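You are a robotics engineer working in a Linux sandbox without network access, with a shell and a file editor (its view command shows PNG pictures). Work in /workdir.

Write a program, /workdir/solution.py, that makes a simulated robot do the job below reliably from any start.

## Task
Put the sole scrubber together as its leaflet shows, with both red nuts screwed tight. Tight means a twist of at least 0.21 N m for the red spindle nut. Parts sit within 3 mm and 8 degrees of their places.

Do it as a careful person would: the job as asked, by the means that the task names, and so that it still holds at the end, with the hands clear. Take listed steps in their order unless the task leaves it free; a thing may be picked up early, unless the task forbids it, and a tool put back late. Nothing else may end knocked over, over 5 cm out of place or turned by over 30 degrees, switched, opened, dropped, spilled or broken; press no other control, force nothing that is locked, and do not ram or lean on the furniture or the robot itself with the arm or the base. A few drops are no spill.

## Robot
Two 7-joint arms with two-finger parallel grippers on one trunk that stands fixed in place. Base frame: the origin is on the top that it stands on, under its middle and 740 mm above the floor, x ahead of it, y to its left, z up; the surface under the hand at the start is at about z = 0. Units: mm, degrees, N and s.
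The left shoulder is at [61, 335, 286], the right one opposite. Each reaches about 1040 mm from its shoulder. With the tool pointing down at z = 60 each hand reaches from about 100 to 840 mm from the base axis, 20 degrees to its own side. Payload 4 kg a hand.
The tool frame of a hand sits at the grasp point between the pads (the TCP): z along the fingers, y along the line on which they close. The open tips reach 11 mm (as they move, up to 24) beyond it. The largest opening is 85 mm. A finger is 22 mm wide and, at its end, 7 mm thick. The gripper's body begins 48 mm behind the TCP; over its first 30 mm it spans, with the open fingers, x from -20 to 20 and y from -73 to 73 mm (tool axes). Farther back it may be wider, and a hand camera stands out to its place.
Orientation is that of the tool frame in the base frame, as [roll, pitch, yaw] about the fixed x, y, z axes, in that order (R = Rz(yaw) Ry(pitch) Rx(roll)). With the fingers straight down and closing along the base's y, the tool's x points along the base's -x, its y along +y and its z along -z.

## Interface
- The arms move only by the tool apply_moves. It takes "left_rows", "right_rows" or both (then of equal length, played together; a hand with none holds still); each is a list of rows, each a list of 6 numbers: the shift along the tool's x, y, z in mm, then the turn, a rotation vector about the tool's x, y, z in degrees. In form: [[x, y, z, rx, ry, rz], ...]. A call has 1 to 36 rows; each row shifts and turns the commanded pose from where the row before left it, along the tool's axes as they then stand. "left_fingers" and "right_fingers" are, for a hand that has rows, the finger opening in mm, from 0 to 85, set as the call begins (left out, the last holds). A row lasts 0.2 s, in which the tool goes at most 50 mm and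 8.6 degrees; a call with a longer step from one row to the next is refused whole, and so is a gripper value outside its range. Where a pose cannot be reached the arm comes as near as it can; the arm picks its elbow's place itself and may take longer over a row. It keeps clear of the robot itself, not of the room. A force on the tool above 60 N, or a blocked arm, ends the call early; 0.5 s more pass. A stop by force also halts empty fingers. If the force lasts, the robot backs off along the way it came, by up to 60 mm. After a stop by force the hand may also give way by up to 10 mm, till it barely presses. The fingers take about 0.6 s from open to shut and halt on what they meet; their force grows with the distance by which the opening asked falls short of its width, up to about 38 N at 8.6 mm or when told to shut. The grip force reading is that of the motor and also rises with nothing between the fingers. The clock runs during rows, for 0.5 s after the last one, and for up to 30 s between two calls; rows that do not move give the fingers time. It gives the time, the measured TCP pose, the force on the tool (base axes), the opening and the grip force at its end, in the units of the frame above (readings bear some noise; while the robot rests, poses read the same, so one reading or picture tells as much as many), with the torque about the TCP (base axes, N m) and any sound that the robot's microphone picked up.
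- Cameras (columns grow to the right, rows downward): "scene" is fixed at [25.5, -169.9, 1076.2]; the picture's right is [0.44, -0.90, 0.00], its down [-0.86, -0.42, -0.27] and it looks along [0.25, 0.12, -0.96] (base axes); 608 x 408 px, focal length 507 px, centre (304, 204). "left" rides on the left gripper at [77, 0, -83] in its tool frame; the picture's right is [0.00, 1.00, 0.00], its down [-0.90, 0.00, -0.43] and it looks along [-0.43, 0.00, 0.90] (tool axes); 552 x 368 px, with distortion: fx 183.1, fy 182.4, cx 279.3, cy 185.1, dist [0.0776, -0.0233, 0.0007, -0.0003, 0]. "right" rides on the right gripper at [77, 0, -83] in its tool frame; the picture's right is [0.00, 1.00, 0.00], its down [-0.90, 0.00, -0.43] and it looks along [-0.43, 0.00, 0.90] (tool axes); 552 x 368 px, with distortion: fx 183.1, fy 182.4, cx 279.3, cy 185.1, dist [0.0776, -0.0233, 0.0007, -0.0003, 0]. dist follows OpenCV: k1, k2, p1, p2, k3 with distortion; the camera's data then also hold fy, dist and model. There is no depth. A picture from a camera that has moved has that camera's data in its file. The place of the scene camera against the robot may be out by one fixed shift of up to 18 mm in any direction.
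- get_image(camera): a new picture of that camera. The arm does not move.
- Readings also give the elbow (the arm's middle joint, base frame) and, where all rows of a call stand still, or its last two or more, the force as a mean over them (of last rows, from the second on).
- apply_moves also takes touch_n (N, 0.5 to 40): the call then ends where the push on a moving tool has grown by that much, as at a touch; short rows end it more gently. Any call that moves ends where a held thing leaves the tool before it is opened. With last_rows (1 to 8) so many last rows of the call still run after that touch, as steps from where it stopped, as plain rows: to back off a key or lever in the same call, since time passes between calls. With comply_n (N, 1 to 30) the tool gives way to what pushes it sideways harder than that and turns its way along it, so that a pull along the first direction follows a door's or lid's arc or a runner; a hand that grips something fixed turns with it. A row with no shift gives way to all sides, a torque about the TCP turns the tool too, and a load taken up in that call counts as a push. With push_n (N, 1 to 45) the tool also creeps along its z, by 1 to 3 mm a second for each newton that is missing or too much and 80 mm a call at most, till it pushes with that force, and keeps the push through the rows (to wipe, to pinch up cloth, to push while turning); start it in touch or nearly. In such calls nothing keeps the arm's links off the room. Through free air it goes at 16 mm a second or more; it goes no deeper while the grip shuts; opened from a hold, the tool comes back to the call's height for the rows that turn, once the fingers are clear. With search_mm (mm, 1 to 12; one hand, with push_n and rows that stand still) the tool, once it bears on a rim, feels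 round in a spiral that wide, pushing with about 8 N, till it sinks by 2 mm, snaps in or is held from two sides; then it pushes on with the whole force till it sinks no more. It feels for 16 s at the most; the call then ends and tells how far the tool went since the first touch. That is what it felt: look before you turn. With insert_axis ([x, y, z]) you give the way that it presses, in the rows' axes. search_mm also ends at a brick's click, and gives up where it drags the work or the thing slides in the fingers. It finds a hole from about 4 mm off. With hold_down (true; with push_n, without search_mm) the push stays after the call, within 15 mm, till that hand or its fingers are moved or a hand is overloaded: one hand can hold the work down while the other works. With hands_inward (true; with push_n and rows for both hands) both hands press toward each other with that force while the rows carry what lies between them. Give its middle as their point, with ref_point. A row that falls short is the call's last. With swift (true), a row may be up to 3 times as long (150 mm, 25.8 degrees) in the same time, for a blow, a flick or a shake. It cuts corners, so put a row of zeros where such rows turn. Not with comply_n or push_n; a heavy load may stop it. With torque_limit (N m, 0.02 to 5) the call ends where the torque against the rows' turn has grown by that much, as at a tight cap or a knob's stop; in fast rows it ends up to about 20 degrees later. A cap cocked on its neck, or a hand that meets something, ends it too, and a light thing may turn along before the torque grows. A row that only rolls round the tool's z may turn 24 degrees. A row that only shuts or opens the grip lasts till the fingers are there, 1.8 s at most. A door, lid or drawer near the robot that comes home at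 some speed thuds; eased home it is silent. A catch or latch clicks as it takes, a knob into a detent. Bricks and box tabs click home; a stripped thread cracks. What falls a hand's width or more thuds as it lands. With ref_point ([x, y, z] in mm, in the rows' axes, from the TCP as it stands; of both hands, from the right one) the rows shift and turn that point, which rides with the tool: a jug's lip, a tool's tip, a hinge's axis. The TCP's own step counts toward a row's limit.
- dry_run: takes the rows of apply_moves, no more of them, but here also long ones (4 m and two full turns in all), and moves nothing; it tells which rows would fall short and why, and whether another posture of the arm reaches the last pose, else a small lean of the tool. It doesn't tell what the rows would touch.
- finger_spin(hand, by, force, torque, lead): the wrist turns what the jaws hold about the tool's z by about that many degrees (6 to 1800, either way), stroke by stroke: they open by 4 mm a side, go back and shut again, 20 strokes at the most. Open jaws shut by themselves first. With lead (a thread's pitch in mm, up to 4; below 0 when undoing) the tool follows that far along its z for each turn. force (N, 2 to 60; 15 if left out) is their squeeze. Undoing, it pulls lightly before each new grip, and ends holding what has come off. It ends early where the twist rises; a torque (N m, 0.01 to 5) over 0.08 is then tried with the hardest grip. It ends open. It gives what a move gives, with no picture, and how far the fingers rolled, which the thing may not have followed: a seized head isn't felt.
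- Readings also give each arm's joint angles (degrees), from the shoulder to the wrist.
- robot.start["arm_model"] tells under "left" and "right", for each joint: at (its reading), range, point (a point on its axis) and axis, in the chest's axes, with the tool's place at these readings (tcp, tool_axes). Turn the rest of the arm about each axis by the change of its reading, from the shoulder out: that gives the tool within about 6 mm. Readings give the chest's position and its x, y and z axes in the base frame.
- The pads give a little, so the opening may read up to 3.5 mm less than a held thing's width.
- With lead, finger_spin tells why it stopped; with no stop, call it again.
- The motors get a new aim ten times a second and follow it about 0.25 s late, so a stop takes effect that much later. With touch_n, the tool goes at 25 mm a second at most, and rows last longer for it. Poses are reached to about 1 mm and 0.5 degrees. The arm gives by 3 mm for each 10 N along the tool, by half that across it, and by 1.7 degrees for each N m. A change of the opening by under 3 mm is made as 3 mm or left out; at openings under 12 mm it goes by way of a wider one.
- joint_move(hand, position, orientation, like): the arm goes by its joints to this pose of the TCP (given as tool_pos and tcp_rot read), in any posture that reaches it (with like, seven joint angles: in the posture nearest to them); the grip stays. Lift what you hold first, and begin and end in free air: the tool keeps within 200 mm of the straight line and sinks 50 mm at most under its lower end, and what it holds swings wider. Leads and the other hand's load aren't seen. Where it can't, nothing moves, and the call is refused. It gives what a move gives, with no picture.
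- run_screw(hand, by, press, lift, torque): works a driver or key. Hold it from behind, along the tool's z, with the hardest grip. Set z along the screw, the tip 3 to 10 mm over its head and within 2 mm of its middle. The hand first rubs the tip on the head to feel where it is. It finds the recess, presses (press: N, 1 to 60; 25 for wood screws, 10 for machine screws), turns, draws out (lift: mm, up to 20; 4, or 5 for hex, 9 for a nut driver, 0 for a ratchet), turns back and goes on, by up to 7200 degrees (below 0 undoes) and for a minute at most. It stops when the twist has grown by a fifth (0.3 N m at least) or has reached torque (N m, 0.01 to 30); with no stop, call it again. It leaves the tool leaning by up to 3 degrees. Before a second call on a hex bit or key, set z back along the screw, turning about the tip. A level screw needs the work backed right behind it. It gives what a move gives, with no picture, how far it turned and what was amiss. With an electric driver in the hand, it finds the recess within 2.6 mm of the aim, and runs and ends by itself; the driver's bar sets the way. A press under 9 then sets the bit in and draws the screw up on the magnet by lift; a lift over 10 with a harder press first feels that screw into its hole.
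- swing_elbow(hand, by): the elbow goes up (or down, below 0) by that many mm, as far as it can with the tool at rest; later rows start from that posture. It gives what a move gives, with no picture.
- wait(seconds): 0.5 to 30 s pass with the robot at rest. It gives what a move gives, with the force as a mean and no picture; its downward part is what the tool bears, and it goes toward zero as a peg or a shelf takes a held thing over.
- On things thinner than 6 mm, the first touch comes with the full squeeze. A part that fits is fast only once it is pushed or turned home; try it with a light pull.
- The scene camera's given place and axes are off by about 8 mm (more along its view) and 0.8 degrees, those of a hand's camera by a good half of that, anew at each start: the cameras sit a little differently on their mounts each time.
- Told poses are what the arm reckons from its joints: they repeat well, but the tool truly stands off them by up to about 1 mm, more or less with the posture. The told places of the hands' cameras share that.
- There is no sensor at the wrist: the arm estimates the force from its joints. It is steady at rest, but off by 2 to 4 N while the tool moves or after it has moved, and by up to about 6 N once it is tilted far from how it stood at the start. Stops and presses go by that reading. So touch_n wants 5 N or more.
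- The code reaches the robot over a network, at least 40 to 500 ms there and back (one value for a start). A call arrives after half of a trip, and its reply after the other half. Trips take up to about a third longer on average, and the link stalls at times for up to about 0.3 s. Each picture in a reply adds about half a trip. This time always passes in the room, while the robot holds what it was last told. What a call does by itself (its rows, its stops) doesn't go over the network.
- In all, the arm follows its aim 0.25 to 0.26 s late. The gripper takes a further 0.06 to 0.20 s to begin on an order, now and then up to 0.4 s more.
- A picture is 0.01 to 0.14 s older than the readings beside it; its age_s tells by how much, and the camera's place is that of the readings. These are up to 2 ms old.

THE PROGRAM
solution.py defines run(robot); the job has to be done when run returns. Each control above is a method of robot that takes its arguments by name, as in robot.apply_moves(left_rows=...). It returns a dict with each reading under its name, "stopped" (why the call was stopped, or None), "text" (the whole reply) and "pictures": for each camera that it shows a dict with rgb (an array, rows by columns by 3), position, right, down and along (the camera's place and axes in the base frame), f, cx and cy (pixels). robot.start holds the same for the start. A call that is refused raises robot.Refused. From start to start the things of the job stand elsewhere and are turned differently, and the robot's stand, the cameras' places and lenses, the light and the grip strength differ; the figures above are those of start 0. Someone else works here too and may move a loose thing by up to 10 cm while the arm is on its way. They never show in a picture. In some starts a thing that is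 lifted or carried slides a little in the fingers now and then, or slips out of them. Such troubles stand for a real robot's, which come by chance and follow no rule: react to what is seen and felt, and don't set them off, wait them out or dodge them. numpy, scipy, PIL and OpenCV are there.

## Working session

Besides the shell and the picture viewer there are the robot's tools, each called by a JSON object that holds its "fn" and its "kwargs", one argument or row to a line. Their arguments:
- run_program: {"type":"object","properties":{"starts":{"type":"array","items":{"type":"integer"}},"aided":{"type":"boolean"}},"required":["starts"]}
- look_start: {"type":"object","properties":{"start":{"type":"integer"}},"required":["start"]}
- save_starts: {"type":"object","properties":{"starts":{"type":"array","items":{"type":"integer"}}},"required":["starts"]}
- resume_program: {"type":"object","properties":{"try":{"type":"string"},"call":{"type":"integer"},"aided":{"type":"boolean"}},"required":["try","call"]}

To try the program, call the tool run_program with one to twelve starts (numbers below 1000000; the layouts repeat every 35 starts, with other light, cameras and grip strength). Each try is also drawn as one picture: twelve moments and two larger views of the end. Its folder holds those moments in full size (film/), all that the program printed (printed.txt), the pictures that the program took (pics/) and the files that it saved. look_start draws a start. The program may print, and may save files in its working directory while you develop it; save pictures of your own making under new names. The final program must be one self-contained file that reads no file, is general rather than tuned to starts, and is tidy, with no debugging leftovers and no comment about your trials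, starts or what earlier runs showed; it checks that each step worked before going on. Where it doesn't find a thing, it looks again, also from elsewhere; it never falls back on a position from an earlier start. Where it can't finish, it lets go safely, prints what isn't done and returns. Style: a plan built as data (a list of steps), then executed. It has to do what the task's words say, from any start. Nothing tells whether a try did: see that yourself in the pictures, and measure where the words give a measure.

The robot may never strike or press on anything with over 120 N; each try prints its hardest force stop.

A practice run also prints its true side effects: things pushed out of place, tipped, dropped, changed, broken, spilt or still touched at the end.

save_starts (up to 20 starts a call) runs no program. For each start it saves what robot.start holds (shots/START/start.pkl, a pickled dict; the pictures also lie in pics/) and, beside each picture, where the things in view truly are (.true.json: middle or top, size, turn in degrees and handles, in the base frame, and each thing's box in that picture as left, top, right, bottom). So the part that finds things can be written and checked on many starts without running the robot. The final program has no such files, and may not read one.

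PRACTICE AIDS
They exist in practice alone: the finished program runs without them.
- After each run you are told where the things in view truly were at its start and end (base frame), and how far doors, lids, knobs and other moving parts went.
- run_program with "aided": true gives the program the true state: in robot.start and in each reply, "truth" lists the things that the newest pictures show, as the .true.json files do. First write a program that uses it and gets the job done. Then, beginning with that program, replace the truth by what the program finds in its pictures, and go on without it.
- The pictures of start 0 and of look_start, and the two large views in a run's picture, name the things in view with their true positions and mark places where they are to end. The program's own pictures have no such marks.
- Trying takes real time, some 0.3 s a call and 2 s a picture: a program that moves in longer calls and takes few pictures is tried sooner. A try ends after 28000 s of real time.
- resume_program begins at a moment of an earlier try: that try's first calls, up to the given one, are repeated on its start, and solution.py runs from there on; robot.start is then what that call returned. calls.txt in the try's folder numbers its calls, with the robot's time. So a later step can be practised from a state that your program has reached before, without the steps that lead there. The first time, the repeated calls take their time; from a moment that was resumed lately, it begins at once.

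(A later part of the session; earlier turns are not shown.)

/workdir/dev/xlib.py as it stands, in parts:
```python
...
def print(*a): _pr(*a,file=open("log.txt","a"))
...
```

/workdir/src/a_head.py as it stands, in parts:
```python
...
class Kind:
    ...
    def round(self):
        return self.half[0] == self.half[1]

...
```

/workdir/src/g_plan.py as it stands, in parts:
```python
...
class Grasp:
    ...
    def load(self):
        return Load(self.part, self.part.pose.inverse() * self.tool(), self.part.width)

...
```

```bash
cd /workdir; cat runs/025_start48/log.txt; cat > dev/tq.py <<'E'
import sys,pickle,numpy as np
np.set_printoptions(precision=2,suppress=True,linewidth=220)
d=sys.argv[1]; a=int(sys.argv[2]); b=int(sys.argv[3]); h=sys.argv[4]
f=open(f'/workdir/runs/{d}/rec.pkl','rb'); n=0
while True:
    try: name,kw,r=pickle.load(f)
    except EOFError: break
    if a<=n<=b and isinstance(r,dict) and h+'_force' in r:
        rows=kw.get(h+'_rows')
        print(n,r['clock'],name[:5],len(rows) if rows else '',kw.get(h+'_fingers',''),'p',np.array(r[h+'_tool_pos']),'r',np.array(r[h+'_tcp_rot']),'w',r[h+'_width'],'g',r[h+'_grasp_force'],'F',np.array(r[h+'_force']),'T',np.array(r[h+'_ft_torque']),[(t['centre'][2],t['yaw']) for t in r.get('truth',[]) if 'nut' in t['name'] and t['centre'][2]>100])
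    n+=1
E
python dev/tq.py 024_start9 70 129 right
```

```text
resumed at step 15
open 28 30.0 3.3
open 27 30.0 5.8
open 26 30.0 20.0
open 25 30.0 20.1
open 24 30.0 20.4
open 22 30.0 20.7
open 20 30.0 18.4
open 0 30.0 20.9
  stroke 0.01 open 26 [427.7 -50.8 162.4] [ 17.  50. -57.  80.  42.  72.  44.] [(142.0, -75.0)]
  stroke -0.16 open 26 [427.9 -50.5 161.3] [ 17.  50. -57.  80.  42.  73.  44.] [(141.0, 135.0)]
  stroke -0.08 open 26 [427.7 -50.5 160.2] [ 17.  50. -57.  80.  42.  72.  44.] [(141.0, -15.0)]
  stroke 0.07 open 26 [427.8 -50.5 159.4] [ 17.  50. -57.  81.  42.  72.  44.] [(140.0, -166.0)]
  stroke 0.05 open 26 [427.7 -50.6 158. ] [ 17.  50. -57.  81.  42.  72.  44.] [(140.0, 45.0)]
  stroke -0.10 open 26 [428.1 -50.6 157.7] [ 17.  50. -57.  80.  42.  72.  43.] [(139.0, -105.0)]
  stroke -0.05 open 26 [428.  -50.4 156.3] [ 17.  50. -56.  81.  42.  72.  44.] [(139.0, 105.0)]
  stroke -0.10 open 26 [428.2 -50.4 155.3] [ 17.  50. -56.  81.  42.  72.  44.] [(138.0, -46.0)]
  stroke -0.06 open 26 [427.8 -50.7 154.3] [ 17.  50. -56.  81.  42.  72.  44.] [(138.0, 165.0)]
  stroke 0.12 open 26 [427.8 -50.6 153.2] [ 17.  50. -56.  81.  42.  72.  44.] [(137.0, 14.0)]
!! #61 t=1309.8 SETBACK in stroke: the tool did not arrive: it fell short
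open 28 30.0 2.7
open 27 30.0 6.2
open 26 30.0 5.5
open 25 30.0 20.3
open 24 30.0 20.4
open 22 30.0 20.3
open 20 30.0 18.6
open 0 30.0 21.0
  stroke 0.00 open 26 [427.5 -50.7 162.1] [ 17.  50. -56.  80.  42.  72.  44.] [(137.0, -135.0)]
  stroke -0.25 open 26 [428.5 -50.7 161.1] [ 17.  50. -56.  80.  42.  72.  44.] [(136.0, 74.0)]
  stroke 0.09 open 26 [428.3 -50.1 160. ] [ 17.  50. -56.  80.  42.  72.  44.] [(136.0, -76.0)]
  stroke -0.02 open 26 [428.1 -49.7 159.1] [ 17.  50. -56.  80.  42.  72.  44.] [(135.0, 134.0)]
  stroke 0.17 open 26 [428.2 -49.8 158.8] [ 17.  50. -57.  81.  42.  72.  44.] [(135.0, 53.0)]
  stroke 0.16 open 26 [428.3 -49.8 156.6] [ 17.  50. -56.  81.  42.  71.  44.] [(135.0, 50.0)]
  stroke 0.24 open 26 [428.2 -49.8 155.8] [ 17.  50. -57.  81.  43.  72.  43.] [(135.0, 47.0)]
  stroke 0.20 open 26 [428.  -50.6 154.5] [ 17.  50. -57.  81.  43.  72.  43.] [(135.0, 47.0)]
  stroke 0.27 open 26 [428.5 -51.2 153.2] [ 17.  50. -57.  81.  43.  72.  43.] [(135.0, 46.0)]
  stroke 0.28 open 26 [427.6 -51.  153. ] [ 18.  50. -57.  81.  43.  72.  43.] [(135.0, 46.0)]
  stroke 0.00 open 26 [427.7 -50.6 151.3] [ 17.  50. -57.  81.  43.  71.  43.] [(135.0, -24.0)]
  stroke 0.08 open 26 [428.4 -50.1 157.3] [ 17.  50. -57.  80.  43.  72.  44.] [(135.0, -24.0)]
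  stroke 0.13 open 26 [428.  -50.3 156.2] [ 17.  50. -57.  81.  43.  72.  43.] [(135.0, -24.0)]
  stroke 0.07 open 26 [427.5 -50.8 154.1] [ 17.  51. -57.  80.  43.  72.  43.] [(135.0, -24.0)]
  stroke 0.00 open 26 [427.7 -50.8 153.2] [ 17.  51. -57.  81.  43.  72.  42.] [(135.0, -24.0)]
  stroke -0.05 open 26 [427.6 -50.5 153.2] [ 17.  51. -57.  81.  43.  72.  43.] [(135.0, -24.0)]
  stroke -0.03 open 26 [427.9 -50.6 153.1] [ 17.  50. -57.  81.  43.  72.  43.] [(135.0, -24.0)]
  stroke 0.00 open 26 [428.  -50.1 152.8] [ 17.  51. -57.  81.  44.  72.  43.] [(135.0, -24.0)]
  stroke 0.06 open 26 [428.  -50.4 152.8] [ 17.  51. -57.  81.  43.  72.  43.] [(135.0, -24.0)]
  stroke 0.04 open 24 [427.9 -50.4 152.9] [ 17.  51. -57.  81.  43.  72.  43.] [(135.0, -24.0)]
  stroke 0.06 open 24 [427.7 -50.4 152.4] [ 17.  51. -57.  81.  43.  72.  43.] [(135.0, -24.0)]
  stroke 0.07 open 24 [427.7 -50.4 151.5] [ 17.  51. -57.  81.  43.  72.  43.] [(135.0, -24.0)]
  stroke -0.06 open 24 [427.9 -50.5 151.3] [ 17.  51. -57.  81.  43.  72.  43.] [(135.0, -24.0)]
  stroke 0.32 open 0 [428.2 -50.3 151.8] [ 17.  51. -57.  81.  43.  72.  43.] [(135.0, -37.0)]
  stroke 0.35 open 0 [427.7 -50.6 151.1] [ 17.  51. -57.  81.  43.  71.  43.] [(135.0, -75.0)]
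  stroke 0.10 open 0 [427.4 -50.4 150.6] [ 17.  51. -57.  81.  43.  72.  43.] [(135.0, -85.0)]
  stroke 0.31 open 0 [427.6 -50.4 150.8] [ 17.  51. -57.  81.  43.  72.  43.] [(135.0, -85.0)]
70 1038.3 apply 1 26.0 p [ 428.2 -151.3  155.5] r [-179.8   -0.1  101. ] w 28.8 g 16.7 F [ 1.4  0.9 -0.4] T [-0.32  0.   -0.01] [(136.0, -64.0)]
71 1041.0 apply 10  p [ 427.9 -150.2  155.4] r [-179.7    0.2  -49.1] w 28.8 g 17.4 F [0.2 1.6 3.6] T [ 0.03  0.12 -0.14] [(136.0, 146.0)]
72 1042.0 apply 1 45.0 p [ 428.1 -151.1  154.3] r [-180.    -0.2  -49.1] w 45.6 g 0.1 F [2.3 0.6 1.6] T [-0.12  0.23 -0.03] [(136.0, 146.0)]
73 1044.6 apply 8  p [ 428.1 -151.4  154.4] r [-179.9   -0.1  101. ] w 45.6 g 0.0 F [0.8 0.6 0. ] T [-0.22 -0.02  0.04] [(136.0, 146.0)]
74 1046.0 apply 1 26.0 p [ 428.3 -151.2  154.6] r [-179.9    0.   100.9] w 28.8 g 17.3 F [1.4 0.7 0.3] T [-0.23  0.01  0.  ] [(136.0, 146.0)]
75 1048.7 apply 10  p [ 427.7 -150.   154.3] r [-179.7    0.3  -49.2] w 28.8 g 16.7 F [-0.9  2.3  2.7] T [-0.07  0.18  0.01] [(135.0, -4.0)]
76 1049.9 apply 1 45.0 p [ 428.1 -151.   153.3] r [179.6   0.  -49.1] w 45.6 g 0.0 F [ 2.   1.4 -0.3] T [-0.2   0.3   0.06] [(135.0, -4.0)]
77 1052.4 apply 8  p [ 428.6 -151.3  153.8] r [-179.8    0.   101.2] w 45.6 g 0.1 F [2.5 1.3 0.8] T [-0.36  0.28  0.05] [(135.0, -4.0)]
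78 1053.8 apply 1 26.0 p [ 428.3 -151.2  153.7] r [-179.8    0.   101.1] w 28.8 g 16.5 F [2.3 1.  0.4] T [-0.28  0.15  0.05] [(135.0, -4.0)]
79 1056.5 apply 10  p [ 427.8 -149.9  153. ] r [179.9   0.1 -48.8] w 30.0 g 19.0 F [ 1.1  1.8 -0.3] T [-0.17  0.04  0.1 ] [(135.0, -76.0)]
80 1057.7 apply 1 45.0 p [ 428.1 -151.1  151.7] r [179.9   0.2 -48.8] w 44.8 g 0.1 F [1.  0.6 0. ] T [-0.17 -0.09  0.02] [(135.0, -76.0)]
81 1060.2 apply 8  p [ 428.6 -151.6  153.5] r [179.8   0.1 101.2] w 44.8 g 0.0 F [1.2 0.9 0.2] T [-0.28 -0.12  0.07] [(135.0, -76.0)]
82 1061.4 apply 1 26.0 p [ 428.3 -151.1  153.2] r [179.9   0.1 101. ] w 30.0 g 17.1 F [1.9 1.7 0.1] T [-0.29  0.13 -0.05] [(135.0, -76.0)]
83 1064.0 apply 10  p [ 427.8 -150.1  152.8] r [-180.     0.1  -48.8] w 30.0 g 20.1 F [0.6 0.2 2.9] T [-0.06  0.16  0.15] [(135.0, -77.0)]
84 1065.1 apply 1 45.0 p [ 427.9 -151.1  151.6] r [-180.     0.2  -48.9] w 44.8 g 0.1 F [2.1 1.1 0.7] T [-0.19  0.22  0.05] [(135.0, -77.0)]
85 1067.5 apply 8  p [ 429.1 -152.   153.3] r [179.9   0.1 101.4] w 44.8 g 0.0 F [2.  0.8 1.6] T [-0.32  0.11  0.17] [(135.0, -77.0)]
86 1068.6 apply 1 26.0 p [ 428.3 -150.6  153. ] r [-179.9    0.1  101.2] w 30.0 g 16.5 F [1.  0.3 1.1] T [-0.18 -0.06  0.17] [(135.0, -77.0)]
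87 1071.2 apply 10  p [ 428.1 -150.3  152.6] r [-179.7    0.2  -49. ] w 29.6 g 18.5 F [2.7 0.3 1.5] T [-0.19  0.27 -0.04] [(135.0, -131.0)]
88 1072.3 apply 1 45.0 p [ 427.8 -150.8  152. ] r [179.9   0.1 -49.1] w 45.6 g 0.1 F [ 1.7  0.4 -0.6] T [-0.12  0.14 -0.15] [(135.0, -131.0)]
89 1074.8 apply 8  p [ 428.5 -151.3  152.7] r [180.    0.  101.2] w 45.6 g 0.1 F [0.5 0.4 0. ] T [-0.2  -0.21 -0.05] [(135.0, -131.0)]
90 1075.8 apply 1 26.0 p [ 428.3 -150.9  152.5] r [-179.9    0.   101.1] w 29.6 g 17.2 F [1.6 0.1 0.4] T [-0.14 -0.15 -0.11] [(135.0, -131.0)]
91 1078.7 apply 10  p [ 428.6 -150.6  152.3] r [179.9   0.  -49.1] w 30.0 g 17.5 F [ 1.6 -0.1  3.5] T [-0.25  0.26 -0.04] [(135.0, -172.0)]
92 1079.7 apply 1 45.0 p [ 428.6 -150.7  152.2] r [179.9   0.  -49.1] w 44.8 g 0.2 F [1.8 0.6 1.1] T [-0.16  0.15 -0.05] [(135.0, -172.0)]
93 1082.2 apply 8  p [ 429.1 -151.7  153.2] r [179.7  -0.2 101.3] w 44.8 g 0.0 F [1.9 1.  0.5] T [-0.3   0.02 -0.05] [(135.0, -172.0)]
94 1083.2 apply 1 26.0 p [ 428.2 -150.5  153. ] r [-179.7   -0.2  101.1] w 30.0 g 17.0 F [2.  0.  1.5] T [-0.16  0.13  0.01] [(135.0, -172.0)]
95 1086.0 apply 10  p [ 428.3 -150.5  152. ] r [-179.8    0.4  -48.9] w 29.1 g 15.9 F [2.  2.3 1.2] T [-0.34  0.17 -0.11] [(135.0, 144.0)]
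96 1087.1 apply 1 45.0 p [ 428.3 -150.4  152. ] r [179.7   0.2 -49.1] w 45.2 g 0.0 F [1.3 0.  0.3] T [-0.24  0.17 -0.11] [(135.0, 144.0)]
97 1089.5 apply 8  p [ 428.5 -150.9  152.5] r [179.9  -0.1 101.3] w 45.2 g 0.1 F [1.8 0.8 0. ] T [-0.23  0.13 -0.02] [(135.0, 144.0)]
98 1091.3 apply 1 24.0 p [ 428.2 -150.6  152.1] r [180.   -0.1 101.1] w 29.1 g 25.2 F [2.5 1.1 0.1] T [-0.32  0.38 -0.01] [(135.0, 144.0)]
99 1093.9 apply 10  p [ 428.1 -150.2  152.1] r [179.9   0.4 -48.9] w 29.1 g 25.4 F [0.7 2.1 3. ] T [-0.16  0.06  0.18] [(135.0, 144.0)]
100 1095.2 apply 1 45.0 p [ 428.2 -150.7  151.8] r [179.9   0.3 -48.9] w 45.2 g 0.0 F [ 2.5  1.6 -0.2] T [-0.43  0.24  0.09] [(135.0, 144.0)]
101 1097.8 apply 8  p [ 428.9 -150.9  152.2] r [-179.9   -0.1  101.1] w 45.2 g 0.0 F [ 0.7  0.8 -0.1] T [-0.28 -0.18 -0.06] [(135.0, 144.0)]
102 1099.0 apply 1 24.0 p [ 428.3 -150.7  151.8] r [180.   -0.1 101. ] w 29.1 g 25.1 F [ 1.8  2.  -0.4] T [-0.31 -0.03  0.01] [(135.0, 144.0)]
103 1101.7 apply 10  p [ 427.7 -150.1  151.6] r [-179.9    0.2  -48.9] w 29.1 g 25.4 F [0.9 2.5 1.9] T [-0.24  0.27  0.  ] [(135.0, 144.0)]
104 1102.9 apply 1 45.0 p [ 428.1 -151.2  150.7] r [-179.9    0.2  -49. ] w 45.2 g 0.0 F [1.  0.8 1.1] T [-0.29  0.11 -0.06] [(135.0, 144.0)]
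105 1105.4 apply 8  p [ 429.  -150.7  153. ] r [180.    0.  101.3] w 45.2 g 0.0 F [2.  1.6 0.4] T [-0.21  0.17 -0.04] [(135.0, 144.0)]
106 1106.6 apply 1 24.0 p [ 428.3 -150.6  152.4] r [-179.8    0.   101. ] w 29.1 g 25.4 F [1.1 2.  0.4] T [-0.28  0.03 -0.14] [(135.0, 144.0)]
107 1109.4 apply 10  p [ 428.3 -150.7  151.4] r [-179.7    0.2  -48.8] w 29.1 g 25.2 F [2.3 3.4 1.2] T [-0.15  0.    0.07] [(134.0, 144.0)]
108 1110.7 apply 1 45.0 p [ 428.3 -151.   151.2] r [180.    0.2 -48.9] w 45.2 g 0.1 F [1.7 2.1 0.5] T [-0.41  0.2  -0.02] [(135.0, 144.0)]
109 1113.1 apply 8  p [ 428.4 -151.2  151.8] r [179.7   0.  101.4] w 45.2 g 0.1 F [1.9 1.  0.3] T [-0.23  0.23  0.12] [(135.0, 144.0)]
110 1114.4 apply 1 24.0 p [ 428.3 -151.   151.9] r [-179.9    0.   101.2] w 29.1 g 25.2 F [1.5 1.  0.3] T [-0.26  0.08  0.25] [(135.0, 144.0)]
111 1117.0 apply 10  p [ 428.3 -150.6  151.2] r [179.9  -0.1 -48.9] w 29.1 g 25.6 F [1.  0.5 1.2] T [-0.18  0.16 -0.05] [(134.0, 144.0)]
112 1118.1 apply 1 45.0 p [ 428.3 -150.6  151.2] r [180.   -0.1 -48.9] w 45.2 g 0.0 F [1.7 0.6 0.2] T [-0.21  0.1  -0.04] [(135.0, 144.0)]
113 1120.5 apply 8  p [ 428.5 -151.4  151.9] r [179.7   0.  101.5] w 45.2 g 0.0 F [ 2.4  0.5 -0.2] T [-0.26  0.19  0.01] [(135.0, 144.0)]
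114 1122.3 apply 1 0.0 p [ 428.3 -151.   151.6] r [180.    0.1 101. ] w 29.1 g 43.4 F [ 0.8 -0.5  0.2] T [-0.19 -0.09 -0.09] [(135.0, 144.0)]
115 1124.9 apply 10  p [ 428.6 -151.1  151.3] r [-179.9   -0.1  -48.7] w 29.1 g 43.1 F [1.3 0.9 3.1] T [-0.23 -0.15  0.01] [(134.0, 144.0)]
116 1126.0 apply 1 45.0 p [ 427.7 -151.3  150.3] r [180.   0. -49.] w 44.8 g 0.0 F [1.9 0.5 1.2] T [-0.32  0.1  -0.06] [(135.0, 144.0)]
117 1128.5 apply 8  p [ 427.8 -151.1  150.8] r [-180.    -0.2  101.2] w 44.8 g 0.1 F [0.9 1.7 0.3] T [-0.49 -0.11  0.11] [(135.0, 144.0)]
118 1129.8 apply 1 0.0 p [ 427.9 -151.   151.2] r [-179.9   -0.2  101. ] w 29.1 g 43.8 F [1.  2.7 0.7] T [-0.36 -0.3  -0.14] [(135.0, 144.0)]
119 1132.4 apply 10  p [ 428.3 -150.9  151.1] r [180.    0.1 -48.9] w 29.1 g 43.5 F [2.6 1.2 2.2] T [-0.16  0.17  0.02] [(134.0, 144.0)]
120 1133.6 apply 1 45.0 p [ 427.5 -151.1  150.1] r [180.    0.1 -49. ] w 44.8 g 0.2 F [1.2 1.4 0.5] T [-0.19  0.06 -0.15] [(135.0, 144.0)]
121 1136.1 apply 8  p [ 428.5 -150.9  151.9] r [179.7   0.1 101.3] w 44.8 g 0.1 F [ 1.4 -0.1 -0.6] T [-0.13  0.14  0.05] [(135.0, 144.0)]
122 1137.8 apply 1 0.0 p [ 428.2 -150.8  150.6] r [-179.9    0.1  101.1] w 29.1 g 43.4 F [1.6 0.7 1.5] T [-0.28  0.24 -0.01] [(134.0, 144.0)]
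123 1140.5 apply 10  p [ 428.3 -150.5  151.1] r [179.9   0.1 -48.7] w 29.1 g 43.9 F [0.8 0.  1.9] T [-0.06  0.15  0.21] [(134.0, 144.0)]
124 1141.5 apply 1 45.0 p [ 428.3 -150.9  150. ] r [179.9   0.1 -48.8] w 44.8 g 0.0 F [0.3 0.5 0. ] T [-0.16  0.05  0.01] [(135.0, 144.0)]
125 1144.0 apply 8  p [ 428.6 -151.1  151.5] r [179.7  -0.1 101.3] w 44.8 g 0.0 F [ 0.3  0.5 -0.1] T [-0.13  0.03 -0.14] [(135.0, 144.0)]
126 1145.4 apply 1 0.0 p [ 428.1 -151.   151.4] r [-179.9   -0.1  101.1] w 29.1 g 43.7 F [2.1 0.5 0.3] T [-0.07  0.27 -0.02] [(135.0, 144.0)]
127 1148.0 apply 10  p [ 428.3 -150.7  151.3] r [-179.8   -0.2  -48.9] w 29.1 g 44.1 F [3.1 2.2 1.3] T [-0.45  0.08  0.2 ] [(134.0, 144.0)]
128 1149.1 apply 1 45.0 p [ 428.1 -150.9  149.7] r [179.9   0.  -49. ] w 44.8 g 0.1 F [1.9 1.2 0.5] T [-0.26  0.14 -0.1 ] [(135.0, 144.0)]
129 1152.0 apply 2  p [ 427.7 -151.6  204.6] r [179.9   0.  -49. ] w 44.8 g 0.0 F [ 1.4  0.4 -0.7] T [-0.08  0.07 -0.04] [(135.0, 144.0)]
```

```bash
cd /workdir; cat > dev/nutang.py <<'E'
import sys,pickle,numpy as np,glob,re
for d in sys.argv[1:]:
    f=open(f'{d}/rec.pkl','rb'); n=0; first={}; out={}
    while True:
        try: name,kw,r=pickle.load(f)
        except EOFError: break
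        if isinstance(r,dict):
            for t in r.get('truth',[]):
                if 'nut' in t['name'] and 133<t['centre'][2]<143.5 and t['tilt']<5:
                    k=round(t['centre'][1]/40)
                    L=out.setdefault(k,[])
                    e=(t['centre'][2],t['yaw'])
                    if not L or abs(L[-1][1][1]-e[1])>1 : L.append((n,e,name))
            if name=='finger_spin': out.setdefault('spin',[]).append((n,[l for l in r['text'].split('\n') if 'rolled' in l or 'twist' in l][:1]))
        n+=1
    print(d)
    for k,L in out.items():
        if k!='spin':
            y0=[e[1] for n,e,nm in L if e[0]>=141.5][-1:]
            print('  ',[(n,e[0],(y0[0]-e[1])%360) for n,e,nm in L] if y0 else L)
    if '-v' in sys.argv or len(sys.argv)<4: print(out.get('spin'))
E
python dev/nutang.py runs/021_start* 2>&1 | cut -c1-330
```

```text
runs/021_start0
   [(361, 142.0, 0.0), (369, 139.0, 218.0), (370, 137.0, 213.0), (371, 135.0, 32.0), (372, 135.0, 39.0)]
   [(393, 142.0, 0.0), (401, 139.0, 213.0), (402, 137.0, 215.0), (403, 135.0, 33.0), (404, 135.0, 42.0)]
runs/021_start12
   [(379, 142.0, 0.0), (387, 139.0, 221.0), (388, 137.0, 224.0), (389, 135.0, 29.0), (390, 135.0, 33.0)]
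   [(424, 142.0, 0.0), (432, 139.0, 199.0), (433, 136.0, 15.0), (434, 135.0, 27.0), (435, 135.0, 34.0)]
runs/021_start15
   [(369, 142.0, 0.0), (377, 139.0, 223.0), (379, 135.0, 27.0)]
   [(397, 142.0, 0.0), (405, 139.0, 198.0), (406, 137.0, 194.0), (407, 135.0, 28.0), (408, 135.0, 34.0), (409, 135.0, 36.0), (411, 135.0, 39.0), (412, 135.0, 41.0), (419, 135.0, 43.0)]
runs/021_start16
   [(371, 142.0, 0.0), (379, 139.0, 209.0), (380, 136.0, 27.0), (382, 135.0, 36.0)]
   [(404, 142.0, 0.0), (412, 139.0, 215.0), (413, 136.0, 33.0), (414, 135.0, 30.0), (415, 135.0, 33.0)]
runs/021_start3
   [(391, 142.0, 0.0), (399, 139.0, 222.0), (401, 135.0, 30.0), (402, 135.0, 28.0), (413, 135.0, 34.0)]
   [(431, 142.0, 0.0), (439, 139.0, 198.0), (440, 136.0, 16.0), (441, 135.0, 31.0), (449, 135.0, 34.0)]
runs/021_start39
   [(456, 142.0, 0.0), (464, 139.0, 218.0), (465, 137.0, 214.0), (466, 135.0, 29.0), (467, 135.0, 158.0), (470, 135.0, 156.0)]
   [(492, 142.0, 0.0), (500, 139.0, 210.0), (501, 137.0, 212.0), (502, 135.0, 29.0), (503, 135.0, 31.0)]
runs/021_start48
   [(495, 142.0, 0.0), (503, 139.0, 199.0), (504, 137.0, 196.0), (505, 135.0, 22.0), (506, 135.0, 25.0), (507, 135.0, 29.0), (508, 135.0, 32.0), (509, 135.0, 34.0)]
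runs/021_start49
   [(402, 142.0, 0.0), (410, 139.0, 191.0), (411, 136.0, 13.0), (412, 135.0, 24.0), (413, 135.0, 36.0)]
   [(434, 142.0, 0.0), (442, 139.0, 199.0), (443, 137.0, 188.0), (444, 135.0, 29.0)]
runs/021_start5
runs/021_start6
   [(394, 142.0, 0.0), (402, 139.0, 219.0), (404, 135.0, 26.0), (405, 135.0, 29.0)]
   [(422, 142.0, 0.0), (430, 139.0, 200.0), (432, 135.0, 27.0), (433, 135.0, 33.0), (434, 135.0, 37.0), (436, 135.0, 40.0), (443, 135.0, 76.0)]
runs/021_start8
   [(496, 142.0, 0.0), (504, 139.0, 239.0), (506, 135.0, 34.0)]
   [(526, 142.0, 0.0), (534, 139.0, 224.0), (535, 137.0, 226.0), (536, 135.0, 30.0), (537, 135.0, 33.0)]
runs/021_start9
   [(410, 142.0, 0.0), (418, 139.0, 215.0), (419, 137.0, 213.0), (420, 135.0, 33.0), (421, 135.0, 38.0)]
   [(527, 142.0, 0.0), (535, 139.0, 212.0), (536, 136.0, 35.0), (537, 135.0, 29.0), (538, 135.0, 36.0)]
```

```bash
cd /workdir; python dev/nutang.py runs/021_start6 | tail -1 | cut -c1-2500; python dev/tq.py 024_start9 56 70 right | cut -c1-190; ls runs | head -40 | tr '\n' ' '
```

```text
[(402, ['fingers rolled: 940.0']), (403, ['fingers rolled: 720.0']), (404, ['fingers rolled: 501.0']), (405, ['fingers rolled: 169.0']), (430, ['fingers rolled: 920.0']), (431, ['fingers rolled: 720.0']), (432, ['fingers rolled: 552.0']), (433, ['fingers rolled: 400.0']), (434, ['fingers rolled: 631.0']), (435, ['fingers rolled: 1.0']), (436, ['fingers rolled: 229.0']), (437, ['fingers rolled: 17.0']), (443, ['fingers rolled: 381.0']), (444, ['fingers rolled: 0.0']), (445, ['fingers rolled: 0.0']), (446, ['fingers rolled: 0.0']), (447, ['fingers rolled: 0.0']), (448, ['fingers rolled: 0.0']), (449, ['fingers rolled: 0.0']), (450, ['fingers rolled: 0.0']), (456, ['fingers rolled: 213.0']), (457, ['fingers rolled: 174.0'])]
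56 1011.4 apply 1 45.0 p [ 427.9 -150.2  153.5] r [179.8   0.1 -49.1] w 45.2 g 0.1 F [2.2 1.4 1.2] T [-0.23  0.18  0.  ] [(138.0, 26.0)]
57 1014.0 apply 8  p [ 428.  -150.7  153.8] r [179.9   0.  101.3] w 45.2 g 0.0 F [1.3 0.7 0.3] T [-0.16  0.11 -0.12] [(138.0, 26.0)]
58 1015.3 apply 1 26.0 p [ 428.1 -150.6  153.6] r [179.8   0.  101.2] w 28.8 g 16.8 F [1.7 1.  1.1] T [-0.15  0.1  -0.08] [(138.0, 26.0)]
59 1017.9 apply 10  p [ 427.9 -150.1  153.4] r [-179.8   -0.1  -49.2] w 28.8 g 16.9 F [0.3 0.  2.3] T [-0.2  -0.03 -0.01] [(137.0, -124.0)]
60 1019.1 apply 1 45.0 p [ 427.9 -150.3  152.4] r [-179.9   -0.1  -49.1] w 45.2 g 0.0 F [0.4 0.1 0.9] T [-0.12  0.01 -0.01] [(137.0, -124.0)]
61 1021.6 apply 8  p [ 428.7 -151.6  157.5] r [-179.9   -0.1  101.2] w 45.2 g 0.0 F [1.6 2.1 0.9] T [-0.55  0.16 -0.04] [(137.0, -124.0)]
62 1023.3 apply 1 26.0 p [ 428.2 -150.8  157.2] r [-179.9    0.   101.1] w 28.8 g 17.4 F [1.8 1.8 1.5] T [-0.45  0.13 -0.03] [(137.0, -124.0)]
63 1025.9 apply 10  p [ 428.  -150.4  157. ] r [-179.8    0.   -49.3] w 28.8 g 17.0 F [ 0.2 -0.8  2.8] T [-0.03  0.07 -0.09] [(137.0, 86.0)]
64 1027.2 apply 1 45.0 p [ 428.1 -150.3  156.1] r [-180.     0.1  -49. ] w 45.6 g 0.0 F [2.2 0.9 0.3] T [-0.1   0.27 -0.05] [(137.0, 86.0)]
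65 1029.6 apply 8  p [ 428.  -151.2  157. ] r [180.   -0.1 101.2] w 45.6 g 0.1 F [ 2.1  0.7 -0.2] T [-0.13  0.21 -0.14] [(137.0, 86.0)]
66 1030.9 apply 1 26.0 p [ 428.1 -150.7  156.7] r [-179.9   -0.1  101. ] w 28.8 g 16.9 F [ 2.5  0.9 -0.3] T [-0.14  0.2  -0.1 ] [(137.0, 86.0)]
67 1033.6 apply 10  p [ 428.  -150.4  156.5] r [-179.9    0.1  -49.3] w 28.8 g 17.3 F [-0.7 -0.2  2.3] T [-0.16 -0.27 -0.19] [(136.0, -64.0)]
68 1034.6 apply 1 45.0 p [ 428.5 -151.   155. ] r [-180.     0.1  -48.8] w 45.6 g 0.1 F [0.5 1.1 0.8] T [-0.16 -0.04  0.01] [(136.0, -64.0)]
69 1037.0 apply 8  p [ 428.4 -151.4  155.8] r [-179.9   -0.2  101.1] w 45.6 g 0.0 F [ 2.1  0.8 -0.9] T [-0.24  0.06 -0.1 ] [(136.0, -64.0)]
70 1038.3 apply 1 26.0 p [ 428.2 -151.3  155.5] r [-179.8   -0.1  101. ] w 28.8 g 16.7 F [ 1.4  0.9 -0.4] T [-0.32  0.   -0.01] [(136.0, -64.0)]
002_start1 003_start0 004_start0 005_start1 006_start0 006_start13 006_start2 006_start8 007_start1 007_start10 007_start11 007_start17 007_start18 007_start19 007_start4 007_start7 008_start0 009_start0 010_start0 011_start0 012_start0 012_start1 012_start2 012_start3 012_start4 012_start5 012_start6 012_start7 012_start8 012_start9 013_start10 013_start11 013_start12 013_start13 013_start14 013_start15 013_start16 013_start17 013_start18 013_start19 
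```

```bash
cd /workdir; python dev/tq.py 025_start48 98 190 right | cut -c1-200 | awk '$4!=8' | sed 's/apply //; s/r \[[^]]*\]//' 
```

```text
98 1396.6   p [ 448.7 -330.1 1025.9]  w 84.8 g 0.1 F [ 3.8  2.  -3.2] T [-0.01 -0.2  -0.41] [(135.0, 134.0)]
99 1399.0   p [ 448.8 -330.2 1025.8]  w 84.8 g 0.0 F [ 3.7  1.9 -3.2] T [-0.02 -0.17 -0.42] [(135.0, 134.0)]
100 1404.6   p [ 448.7 -330.1 1025.9]  w 84.8 g 0.0 F [ 3.8  1.8 -3.1] T [-0.02 -0.18 -0.41] [(135.0, 134.0)]
101 1407.2   p [ 448.3 -330.  1026.1]  w 84.8 g 0.2 F [ 3.7  1.7 -3.1] T [-0.01 -0.15 -0.44] [(135.0, 53.0)]
102 1408.8   p [ 448.6 -330.1 1025.9]  w 84.8 g 0.0 F [ 3.7  1.8 -3. ] T [-0.03 -0.14 -0.44] [(135.0, 53.0)]
103 1411.3   p [ 448.8 -330.2 1025.8]  w 84.8 g 0.1 F [ 3.8  2.  -3.1] T [ 0.01 -0.16 -0.49] [(135.0, 53.0)]
104 1412.9   p [ 448.6 -330.1 1025.9]  w 84.8 g 0.1 F [ 3.9  2.1 -2.9] T [ 0.02 -0.15 -0.49] [(135.0, 53.0)]
105 1415.5   p [ 448.4 -330.  1026.1]  w 84.8 g 0.0 F [ 4.1  2.  -2.8] T [-0.06 -0.14 -0.45] [(135.0, 50.0)]
106 1416.5   p [ 448.7 -330.1 1025.9]  w 84.8 g 0.1 F [ 4.1  2.  -2.6] T [-0.06 -0.12 -0.45] [(135.0, 50.0)]
107 1418.9   p [ 448.8 -330.2 1025.8]  w 84.8 g 0.1 F [ 4.1  1.9 -2.7] T [-0.05 -0.14 -0.43] [(135.0, 50.0)]
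108 1420.5   p [ 448.6 -330.1 1025.9]  w 84.8 g 0.1 F [ 4.1  1.8 -2.6] T [-0.07 -0.13 -0.43] [(135.0, 50.0)]
109 1423.2   p [ 448.4 -330.  1026.1]  w 84.8 g 0.1 F [ 3.8  1.9 -2.9] T [-0.04 -0.22 -0.46] [(135.0, 48.0)]
110 1424.2   p [ 448.7 -330.1 1025.9]  w 84.8 g 0.1 F [ 3.9  1.9 -3. ] T [-0.05 -0.24 -0.45] [(135.0, 47.0)]
111 1426.6   p [ 448.8 -330.2 1025.8]  w 84.8 g 0.1 F [ 3.8  2.1 -3.1] T [-0.02 -0.23 -0.49] [(135.0, 47.0)]
112 1428.3   p [ 448.7 -330.1 1025.9]  w 84.8 g 0.1 F [ 3.7  2.1 -3. ] T [-0.02 -0.2  -0.49] [(135.0, 47.0)]
113 1430.9   p [ 448.4 -330.  1026.1]  w 84.8 g 0.1 F [ 3.8  1.9 -3.1] T [ 0.06 -0.18 -0.44] [(135.0, 47.0)]
114 1432.0   p [ 448.7 -330.1 1025.9]  w 84.8 g 0.0 F [ 3.8  2.  -3.4] T [ 0.04 -0.23 -0.44] [(135.0, 47.0)]
115 1434.5   p [ 448.8 -330.2 1025.8]  w 84.8 g 0.0 F [ 3.9  2.  -2.9] T [ 0.06 -0.19 -0.52] [(135.0, 47.0)]
116 1435.5   p [ 448.6 -330.1 1026. ]  w 84.8 g 0.0 F [ 3.8  2.  -3. ] T [ 0.04 -0.19 -0.5 ] [(135.0, 47.0)]
117 1438.1   p [ 448.4 -330.  1026.1]  w 84.8 g 0.1 F [ 3.7  1.9 -3. ] T [ 0.04 -0.15 -0.47] [(135.0, 46.0)]
118 1439.1   p [ 448.7 -330.1 1025.9]  w 84.8 g 0.0 F [ 3.8  2.  -2.9] T [ 0.05 -0.14 -0.5 ] [(135.0, 46.0)]
119 1441.7   p [ 448.8 -330.2 1025.8]  w 84.8 g 0.1 F [ 4.   2.  -3.2] T [ 0.05 -0.25 -0.48] [(135.0, 46.0)]
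120 1447.3   p [ 448.6 -330.1 1025.9]  w 84.8 g 0.1 F [ 4.1  2.  -3.3] T [ 0.06 -0.25 -0.48] [(135.0, 46.0)]
121 1449.9   p [ 448.3 -330.  1026.1]  w 84.8 g 0.1 F [ 3.9  2.  -3.2] T [ 0.1  -0.24 -0.44] [(135.0, 46.0)]
122 1451.1   p [ 448.7 -330.1 1025.9]  w 84.8 g 0.0 F [ 4.   2.1 -3.3] T [ 0.09 -0.25 -0.46] [(135.0, 46.0)]
123 1453.7   p [ 448.8 -330.2 1025.8]  w 84.8 g 0.2 F [ 4.1  1.9 -3.3] T [ 0.1  -0.26 -0.43] [(135.0, 46.0)]
124 1454.7   p [ 448.6 -330.1 1025.9]  w 84.8 g 0.0 F [ 3.9  2.  -3.2] T [ 0.11 -0.25 -0.44] [(135.0, 46.0)]
125 1457.5   p [ 448.4 -330.  1026.1]  w 84.8 g 0.0 F [ 3.6  1.7 -3.2] T [ 0.05 -0.32 -0.39] [(135.0, -24.0)]
126 1458.7   p [ 448.7 -330.1 1025.9]  w 84.8 g 0.0 F [ 3.7  1.8 -3.2] T [ 0.06 -0.33 -0.39] [(135.0, -24.0)]
127 1461.1   p [ 448.8 -330.2 1025.8]  w 84.8 g 0.0 F [ 3.7  1.6 -3.3] T [ 0.04 -0.33 -0.39] [(135.0, -24.0)]
128 1462.7   p [ 448.6 -330.1 1025.9]  w 84.8 g 0.1 F [ 3.6  1.6 -3.4] T [ 0.07 -0.33 -0.39] [(135.0, -24.0)]
129 1465.3   p [ 448.4 -330.  1026.1]  w 84.8 g 0.2 F [ 3.5  1.7 -3.4] T [ 0.14 -0.33 -0.41] [(135.0, -24.0)]
130 1466.9   p [ 448.6 -330.1 1025.9]  w 84.8 g 0.0 F [ 3.5  1.7 -3.5] T [ 0.12 -0.35 -0.41] [(135.0, -24.0)]
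131 1469.4   p [ 448.8 -330.1 1025.8]  w 84.8 g 0.1 F [ 3.6  1.8 -3.4] T [ 0.14 -0.37 -0.45] [(135.0, -24.0)]
132 1471.0   p [ 448.6 -330.1 1025.9]  w 84.8 g 0.0 F [ 3.5  1.8 -3.5] T [ 0.15 -0.38 -0.51] [(135.0, -24.0)]
133 1473.6   p [ 448.4 -330.  1026.1]  w 84.8 g 0.1 F [ 3.5  1.7 -3.4] T [ 0.17 -0.38 -0.47] [(135.0, -24.0)]
134 1475.2   p [ 448.6 -330.1 1025.9]  w 84.8 g 0.2 F [ 3.5  1.7 -3.1] T [ 0.15 -0.33 -0.48] [(135.0, -24.0)]
135 1478.4   p [ 448.6 -330.1 1025.9]  w 84.8 g 0.1 F [ 3.2  1.9 -3.3] T [ 0.15 -0.33 -0.48] [(135.0, -24.0)]
136 1481.0   p [ 448.7 -330.1 1025.9]  w 84.8 g 0.1 F [ 3.3  1.8 -3.3] T [ 0.14 -0.34 -0.48] [(135.0, -24.0)]
137 1483.6   p [ 448.4 -330.  1026.1]  w 84.8 g 0.1 F [ 3.2  2.  -3.4] T [ 0.15 -0.3  -0.5 ] [(135.0, -24.0)]
138 1484.6   p [ 448.7 -330.1 1025.9]  w 84.8 g 0.1 F [ 3.2  2.  -3.4] T [ 0.13 -0.29 -0.48] [(135.0, -24.0)]
139 1487.0   p [ 448.8 -330.2 1025.8]  w 84.8 g 0.0 F [ 3.4  1.9 -3.4] T [ 0.15 -0.36 -0.46] [(135.0, -24.0)]
140 1488.6   p [ 448.7 -330.1 1025.9]  w 84.8 g 0.0 F [ 3.4  1.9 -3.4] T [ 0.16 -0.34 -0.46] [(135.0, -24.0)]
141 1491.2   p [ 448.4 -330.  1026.1]  w 84.8 g 0.2 F [ 3.4  1.9 -3.4] T [ 0.08 -0.32 -0.46] [(135.0, -24.0)]
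142 1492.2   p [ 448.8 -330.1 1025.9]  w 84.8 g 0.1 F [ 3.7  1.7 -3.4] T [ 0.08 -0.31 -0.44] [(135.0, -24.0)]
143 1494.6   p [ 448.8 -330.2 1025.8]  w 84.8 g 0.1 F [ 3.5  1.9 -3.5] T [ 0.08 -0.32 -0.48] [(135.0, -24.0)]
144 1496.2   p [ 448.7 -330.1 1025.9]  w 84.8 g 0.1 F [ 3.5  1.9 -3.6] T [ 0.09 -0.31 -0.5 ] [(135.0, -24.0)]
145 1498.9   p [ 448.4 -330.  1026.1]  w 84.8 g 0.1 F [ 3.6  2.  -3.5] T [ 0.13 -0.35 -0.53] [(135.0, -24.0)]
146 1500.1   p [ 448.7 -330.1 1025.9]  w 84.8 g 0.2 F [ 3.6  2.  -3.5] T [ 0.11 -0.37 -0.54] [(135.0, -24.0)]
147 1502.7   p [ 448.8 -330.2 1025.8]  w 84.8 g 0.0 F [ 3.5  2.  -3.4] T [ 0.08 -0.36 -0.61] [(135.0, -24.0)]
148 1504.5   p [ 448.7 -330.1 1025.9]  w 84.8 g 0.2 F [ 3.5  2.  -3.4] T [ 0.1  -0.38 -0.6 ] [(135.0, -24.0)]
149 1507.1   p [ 448.3 -330.  1026.1]  w 84.8 g 0.0 F [ 3.5  1.9 -3.2] T [ 0.09 -0.4  -0.53] [(135.0, -24.0)]
150 1508.3   p [ 448.7 -330.1 1025.9]  w 84.8 g 0.0 F [ 3.5  1.8 -3.4] T [ 0.08 -0.41 -0.49] [(135.0, -24.0)]
151 1510.9   p [ 448.8 -330.2 1025.8]  w 84.8 g 0.1 F [ 3.3  2.  -3.2] T [ 0.1  -0.34 -0.47] [(135.0, -24.0)]
152 1512.7   p [ 448.7 -330.1 1025.9]  w 84.8 g 0.1 F [ 3.3  1.8 -3.2] T [ 0.09 -0.35 -0.44] [(135.0, -24.0)]
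153 1515.3   p [ 448.4 -330.  1026.1]  w 84.8 g 0.1 F [ 3.2  1.7 -3.3] T [ 0.   -0.31 -0.43] [(135.0, -24.0)]
154 1516.5   p [ 448.7 -330.1 1025.9]  w 84.8 g 0.1 F [ 3.4  1.7 -3.5] T [-0.02 -0.32 -0.44] [(135.0, -24.0)]
155 1519.0   p [ 448.8 -330.2 1025.8]  w 84.8 g 0.1 F [ 3.2  1.7 -3.5] T [-0.03 -0.32 -0.41] [(135.0, -24.0)]
156 1520.7   p [ 448.7 -330.1 1025.9]  w 84.8 g 0.0 F [ 3.2  1.7 -3.4] T [-0.01 -0.33 -0.42] [(135.0, -24.0)]
157 1523.3   p [ 448.4 -330.  1026.1]  w 84.8 g 0.1 F [ 3.2  1.8 -3.3] T [-0.04 -0.31 -0.38] [(135.0, -24.0)]
158 1524.3   p [ 448.7 -330.1 1025.9]  w 84.8 g 0.0 F [ 3.2  1.8 -3.3] T [-0.05 -0.33 -0.38] [(135.0, -24.0)]
159 1526.8   p [ 448.8 -330.2 1025.8]  w 84.8 g 0.0 F [ 3.2  1.9 -3.4] T [-0.06 -0.34 -0.39] [(135.0, -24.0)]
160 1528.6   p [ 448.7 -330.1 1025.9]  w 84.8 g 0.0 F [ 3.3  1.8 -3.4] T [-0.07 -0.33 -0.39] [(135.0, -24.0)]
161 1531.2   p [ 448.4 -330.  1026.1]  w 84.8 g 0.1 F [ 3.4  1.5 -3.1] T [-0.02 -0.25 -0.34] [(135.0, -24.0)]
162 1532.2   p [ 448.7 -330.2 1025.9]  w 84.8 g 0.1 F [ 3.5  1.5 -3.1] T [-0.02 -0.25 -0.35] [(135.0, -24.0)]
163 1534.8   p [ 448.8 -330.3 1025.8]  w 84.8 g 0.1 F [ 3.3  1.4 -3.1] T [-0.04 -0.22 -0.32] [(135.0, -24.0)]
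164 1536.6   p [ 448.7 -330.1 1025.9]  w 84.8 g 0.1 F [ 3.4  1.6 -3.2] T [-0.04 -0.22 -0.34] [(135.0, -24.0)]
165 1539.2   p [ 448.4 -330.  1026.1]  w 84.8 g 0.2 F [ 3.3  1.3 -2.9] T [-0.05 -0.21 -0.37] [(135.0, -24.0)]
166 1540.2   p [ 448.7 -330.1 1025.9]  w 84.8 g 0.0 F [ 3.5  1.3 -3. ] T [-0.05 -0.2  -0.36] [(135.0, -24.0)]
167 1542.8   p [ 448.8 -330.2 1025.8]  w 84.8 g 0.0 F [ 3.3  1.4 -3.1] T [-0.12 -0.23 -0.33] [(135.0, -24.0)]
168 1544.3   p [ 448.7 -330.1 1025.9]  w 84.8 g 0.1 F [ 3.4  1.3 -3.1] T [-0.11 -0.23 -0.34] [(135.0, -24.0)]
169 1547.0   p [ 448.4 -330.  1026. ]  w 84.8 g 0.1 F [ 3.5  1.5 -3. ] T [-0.1  -0.22 -0.36] [(135.0, -24.0)]
170 1548.2   p [ 448.7 -330.1 1025.9]  w 84.8 g 0.2 F [ 3.7  1.4 -3. ] T [-0.09 -0.23 -0.37] [(135.0, -24.0)]
171 1550.6   p [ 448.8 -330.2 1025.8]  w 84.8 g 0.0 F [ 3.5  1.4 -3. ] T [-0.07 -0.2  -0.31] [(135.0, -24.0)]
172 1552.3   p [ 448.7 -330.1 1025.9]  w 84.8 g 0.0 F [ 3.6  1.5 -2.9] T [-0.07 -0.17 -0.35] [(135.0, -24.0)]
173 1554.9   p [ 448.3 -330.  1026.1]  w 84.8 g 0.1 F [ 3.5  1.5 -2.8] T [-0.01 -0.17 -0.34] [(135.0, -24.0)]
174 1555.9   p [ 448.7 -330.1 1025.9]  w 84.8 g 0.0 F [ 3.6  1.5 -3. ] T [ 0.   -0.19 -0.36] [(135.0, -24.0)]
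175 1558.5   p [ 448.8 -330.2 1025.8]  w 84.8 g 0.0 F [ 3.7  1.5 -2.8] T [ 0.01 -0.09 -0.34] [(135.0, -24.0)]
176 1559.5   p [ 448.6 -330.1 1025.9]  w 84.8 g 0.1 F [ 3.8  1.4 -2.9] T [ 0.01 -0.12 -0.32] [(135.0, -24.0)]
177 1562.1   p [ 448.4 -330.  1026.1]  w 84.8 g 0.0 F [ 3.6  1.2 -2.8] T [ 0.01 -0.11 -0.29] [(135.0, -37.0)]
178 1563.1   p [ 448.7 -330.1 1025.9]  w 84.8 g 0.1 F [ 3.5  1.3 -2.8] T [ 0.01 -0.12 -0.31] [(135.0, -37.0)]
179 1565.7   p [ 448.8 -330.2 1025.8]  w 84.8 g 0.0 F [ 3.5  1.5 -3. ] T [ 0.   -0.15 -0.36] [(135.0, -37.0)]
180 1566.7   p [ 448.6 -330.1 1025.9]  w 84.8 g 0.0 F [ 3.4  1.6 -2.9] T [ 0.   -0.12 -0.36] [(135.0, -37.0)]
181 1569.3   p [ 448.4 -330.1 1026.1]  w 84.8 g 0.0 F [ 3.4  1.5 -2.8] T [-0.03 -0.07 -0.34] [(135.0, -75.0)]
182 1570.3   p [ 448.7 -330.1 1025.9]  w 84.8 g 0.0 F [ 3.3  1.5 -2.8] T [-0.04 -0.07 -0.35] [(135.0, -75.0)]
183 1573.5   p [ 448.6 -330.1 1025.9]  w 84.8 g 0.1 F [ 3.3  1.6 -2.8] T [ 0.01 -0.04 -0.38] [(135.0, -75.0)]
184 1575.3   p [ 448.6 -330.1 1025.9]  w 84.8 g 0.0 F [ 3.2  1.6 -2.9] T [-0.02 -0.05 -0.38] [(135.0, -75.0)]
185 1578.0   p [ 448.4 -330.  1026.1]  w 84.8 g 0.1 F [ 3.   1.6 -2.6] T [-0.03  0.   -0.41] [(135.0, -85.0)]
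186 1579.9   p [ 448.6 -330.1 1025.9]  w 84.8 g 0.1 F [ 3.1  1.5 -2.5] T [-0.05  0.01 -0.4 ] [(135.0, -85.0)]
187 1582.5   p [ 448.8 -330.2 1025.8]  w 84.8 g 0.0 F [ 3.   1.5 -2.5] T [ 0.01 -0.04 -0.38] [(135.0, -85.0)]
188 1583.7   p [ 448.6 -330.1 1025.9]  w 84.8 g 0.1 F [ 3.2  1.6 -2.4] T [ 0.01 -0.04 -0.38] [(135.0, -85.0)]
189 1586.3   p [ 448.3 -330.  1026.1]  w 84.8 g 0.0 F [ 3.   1.5 -2.5] T [ 0.01 -0.05 -0.35] [(135.0, -85.0)]
190 1587.3   p [ 448.7 -330.1 1025.9]  w 84.8 g 0.1 F [ 3.1  1.5 -2.6] T [ 0.01 -0.08 -0.38] [(135.0, -85.0)]
```

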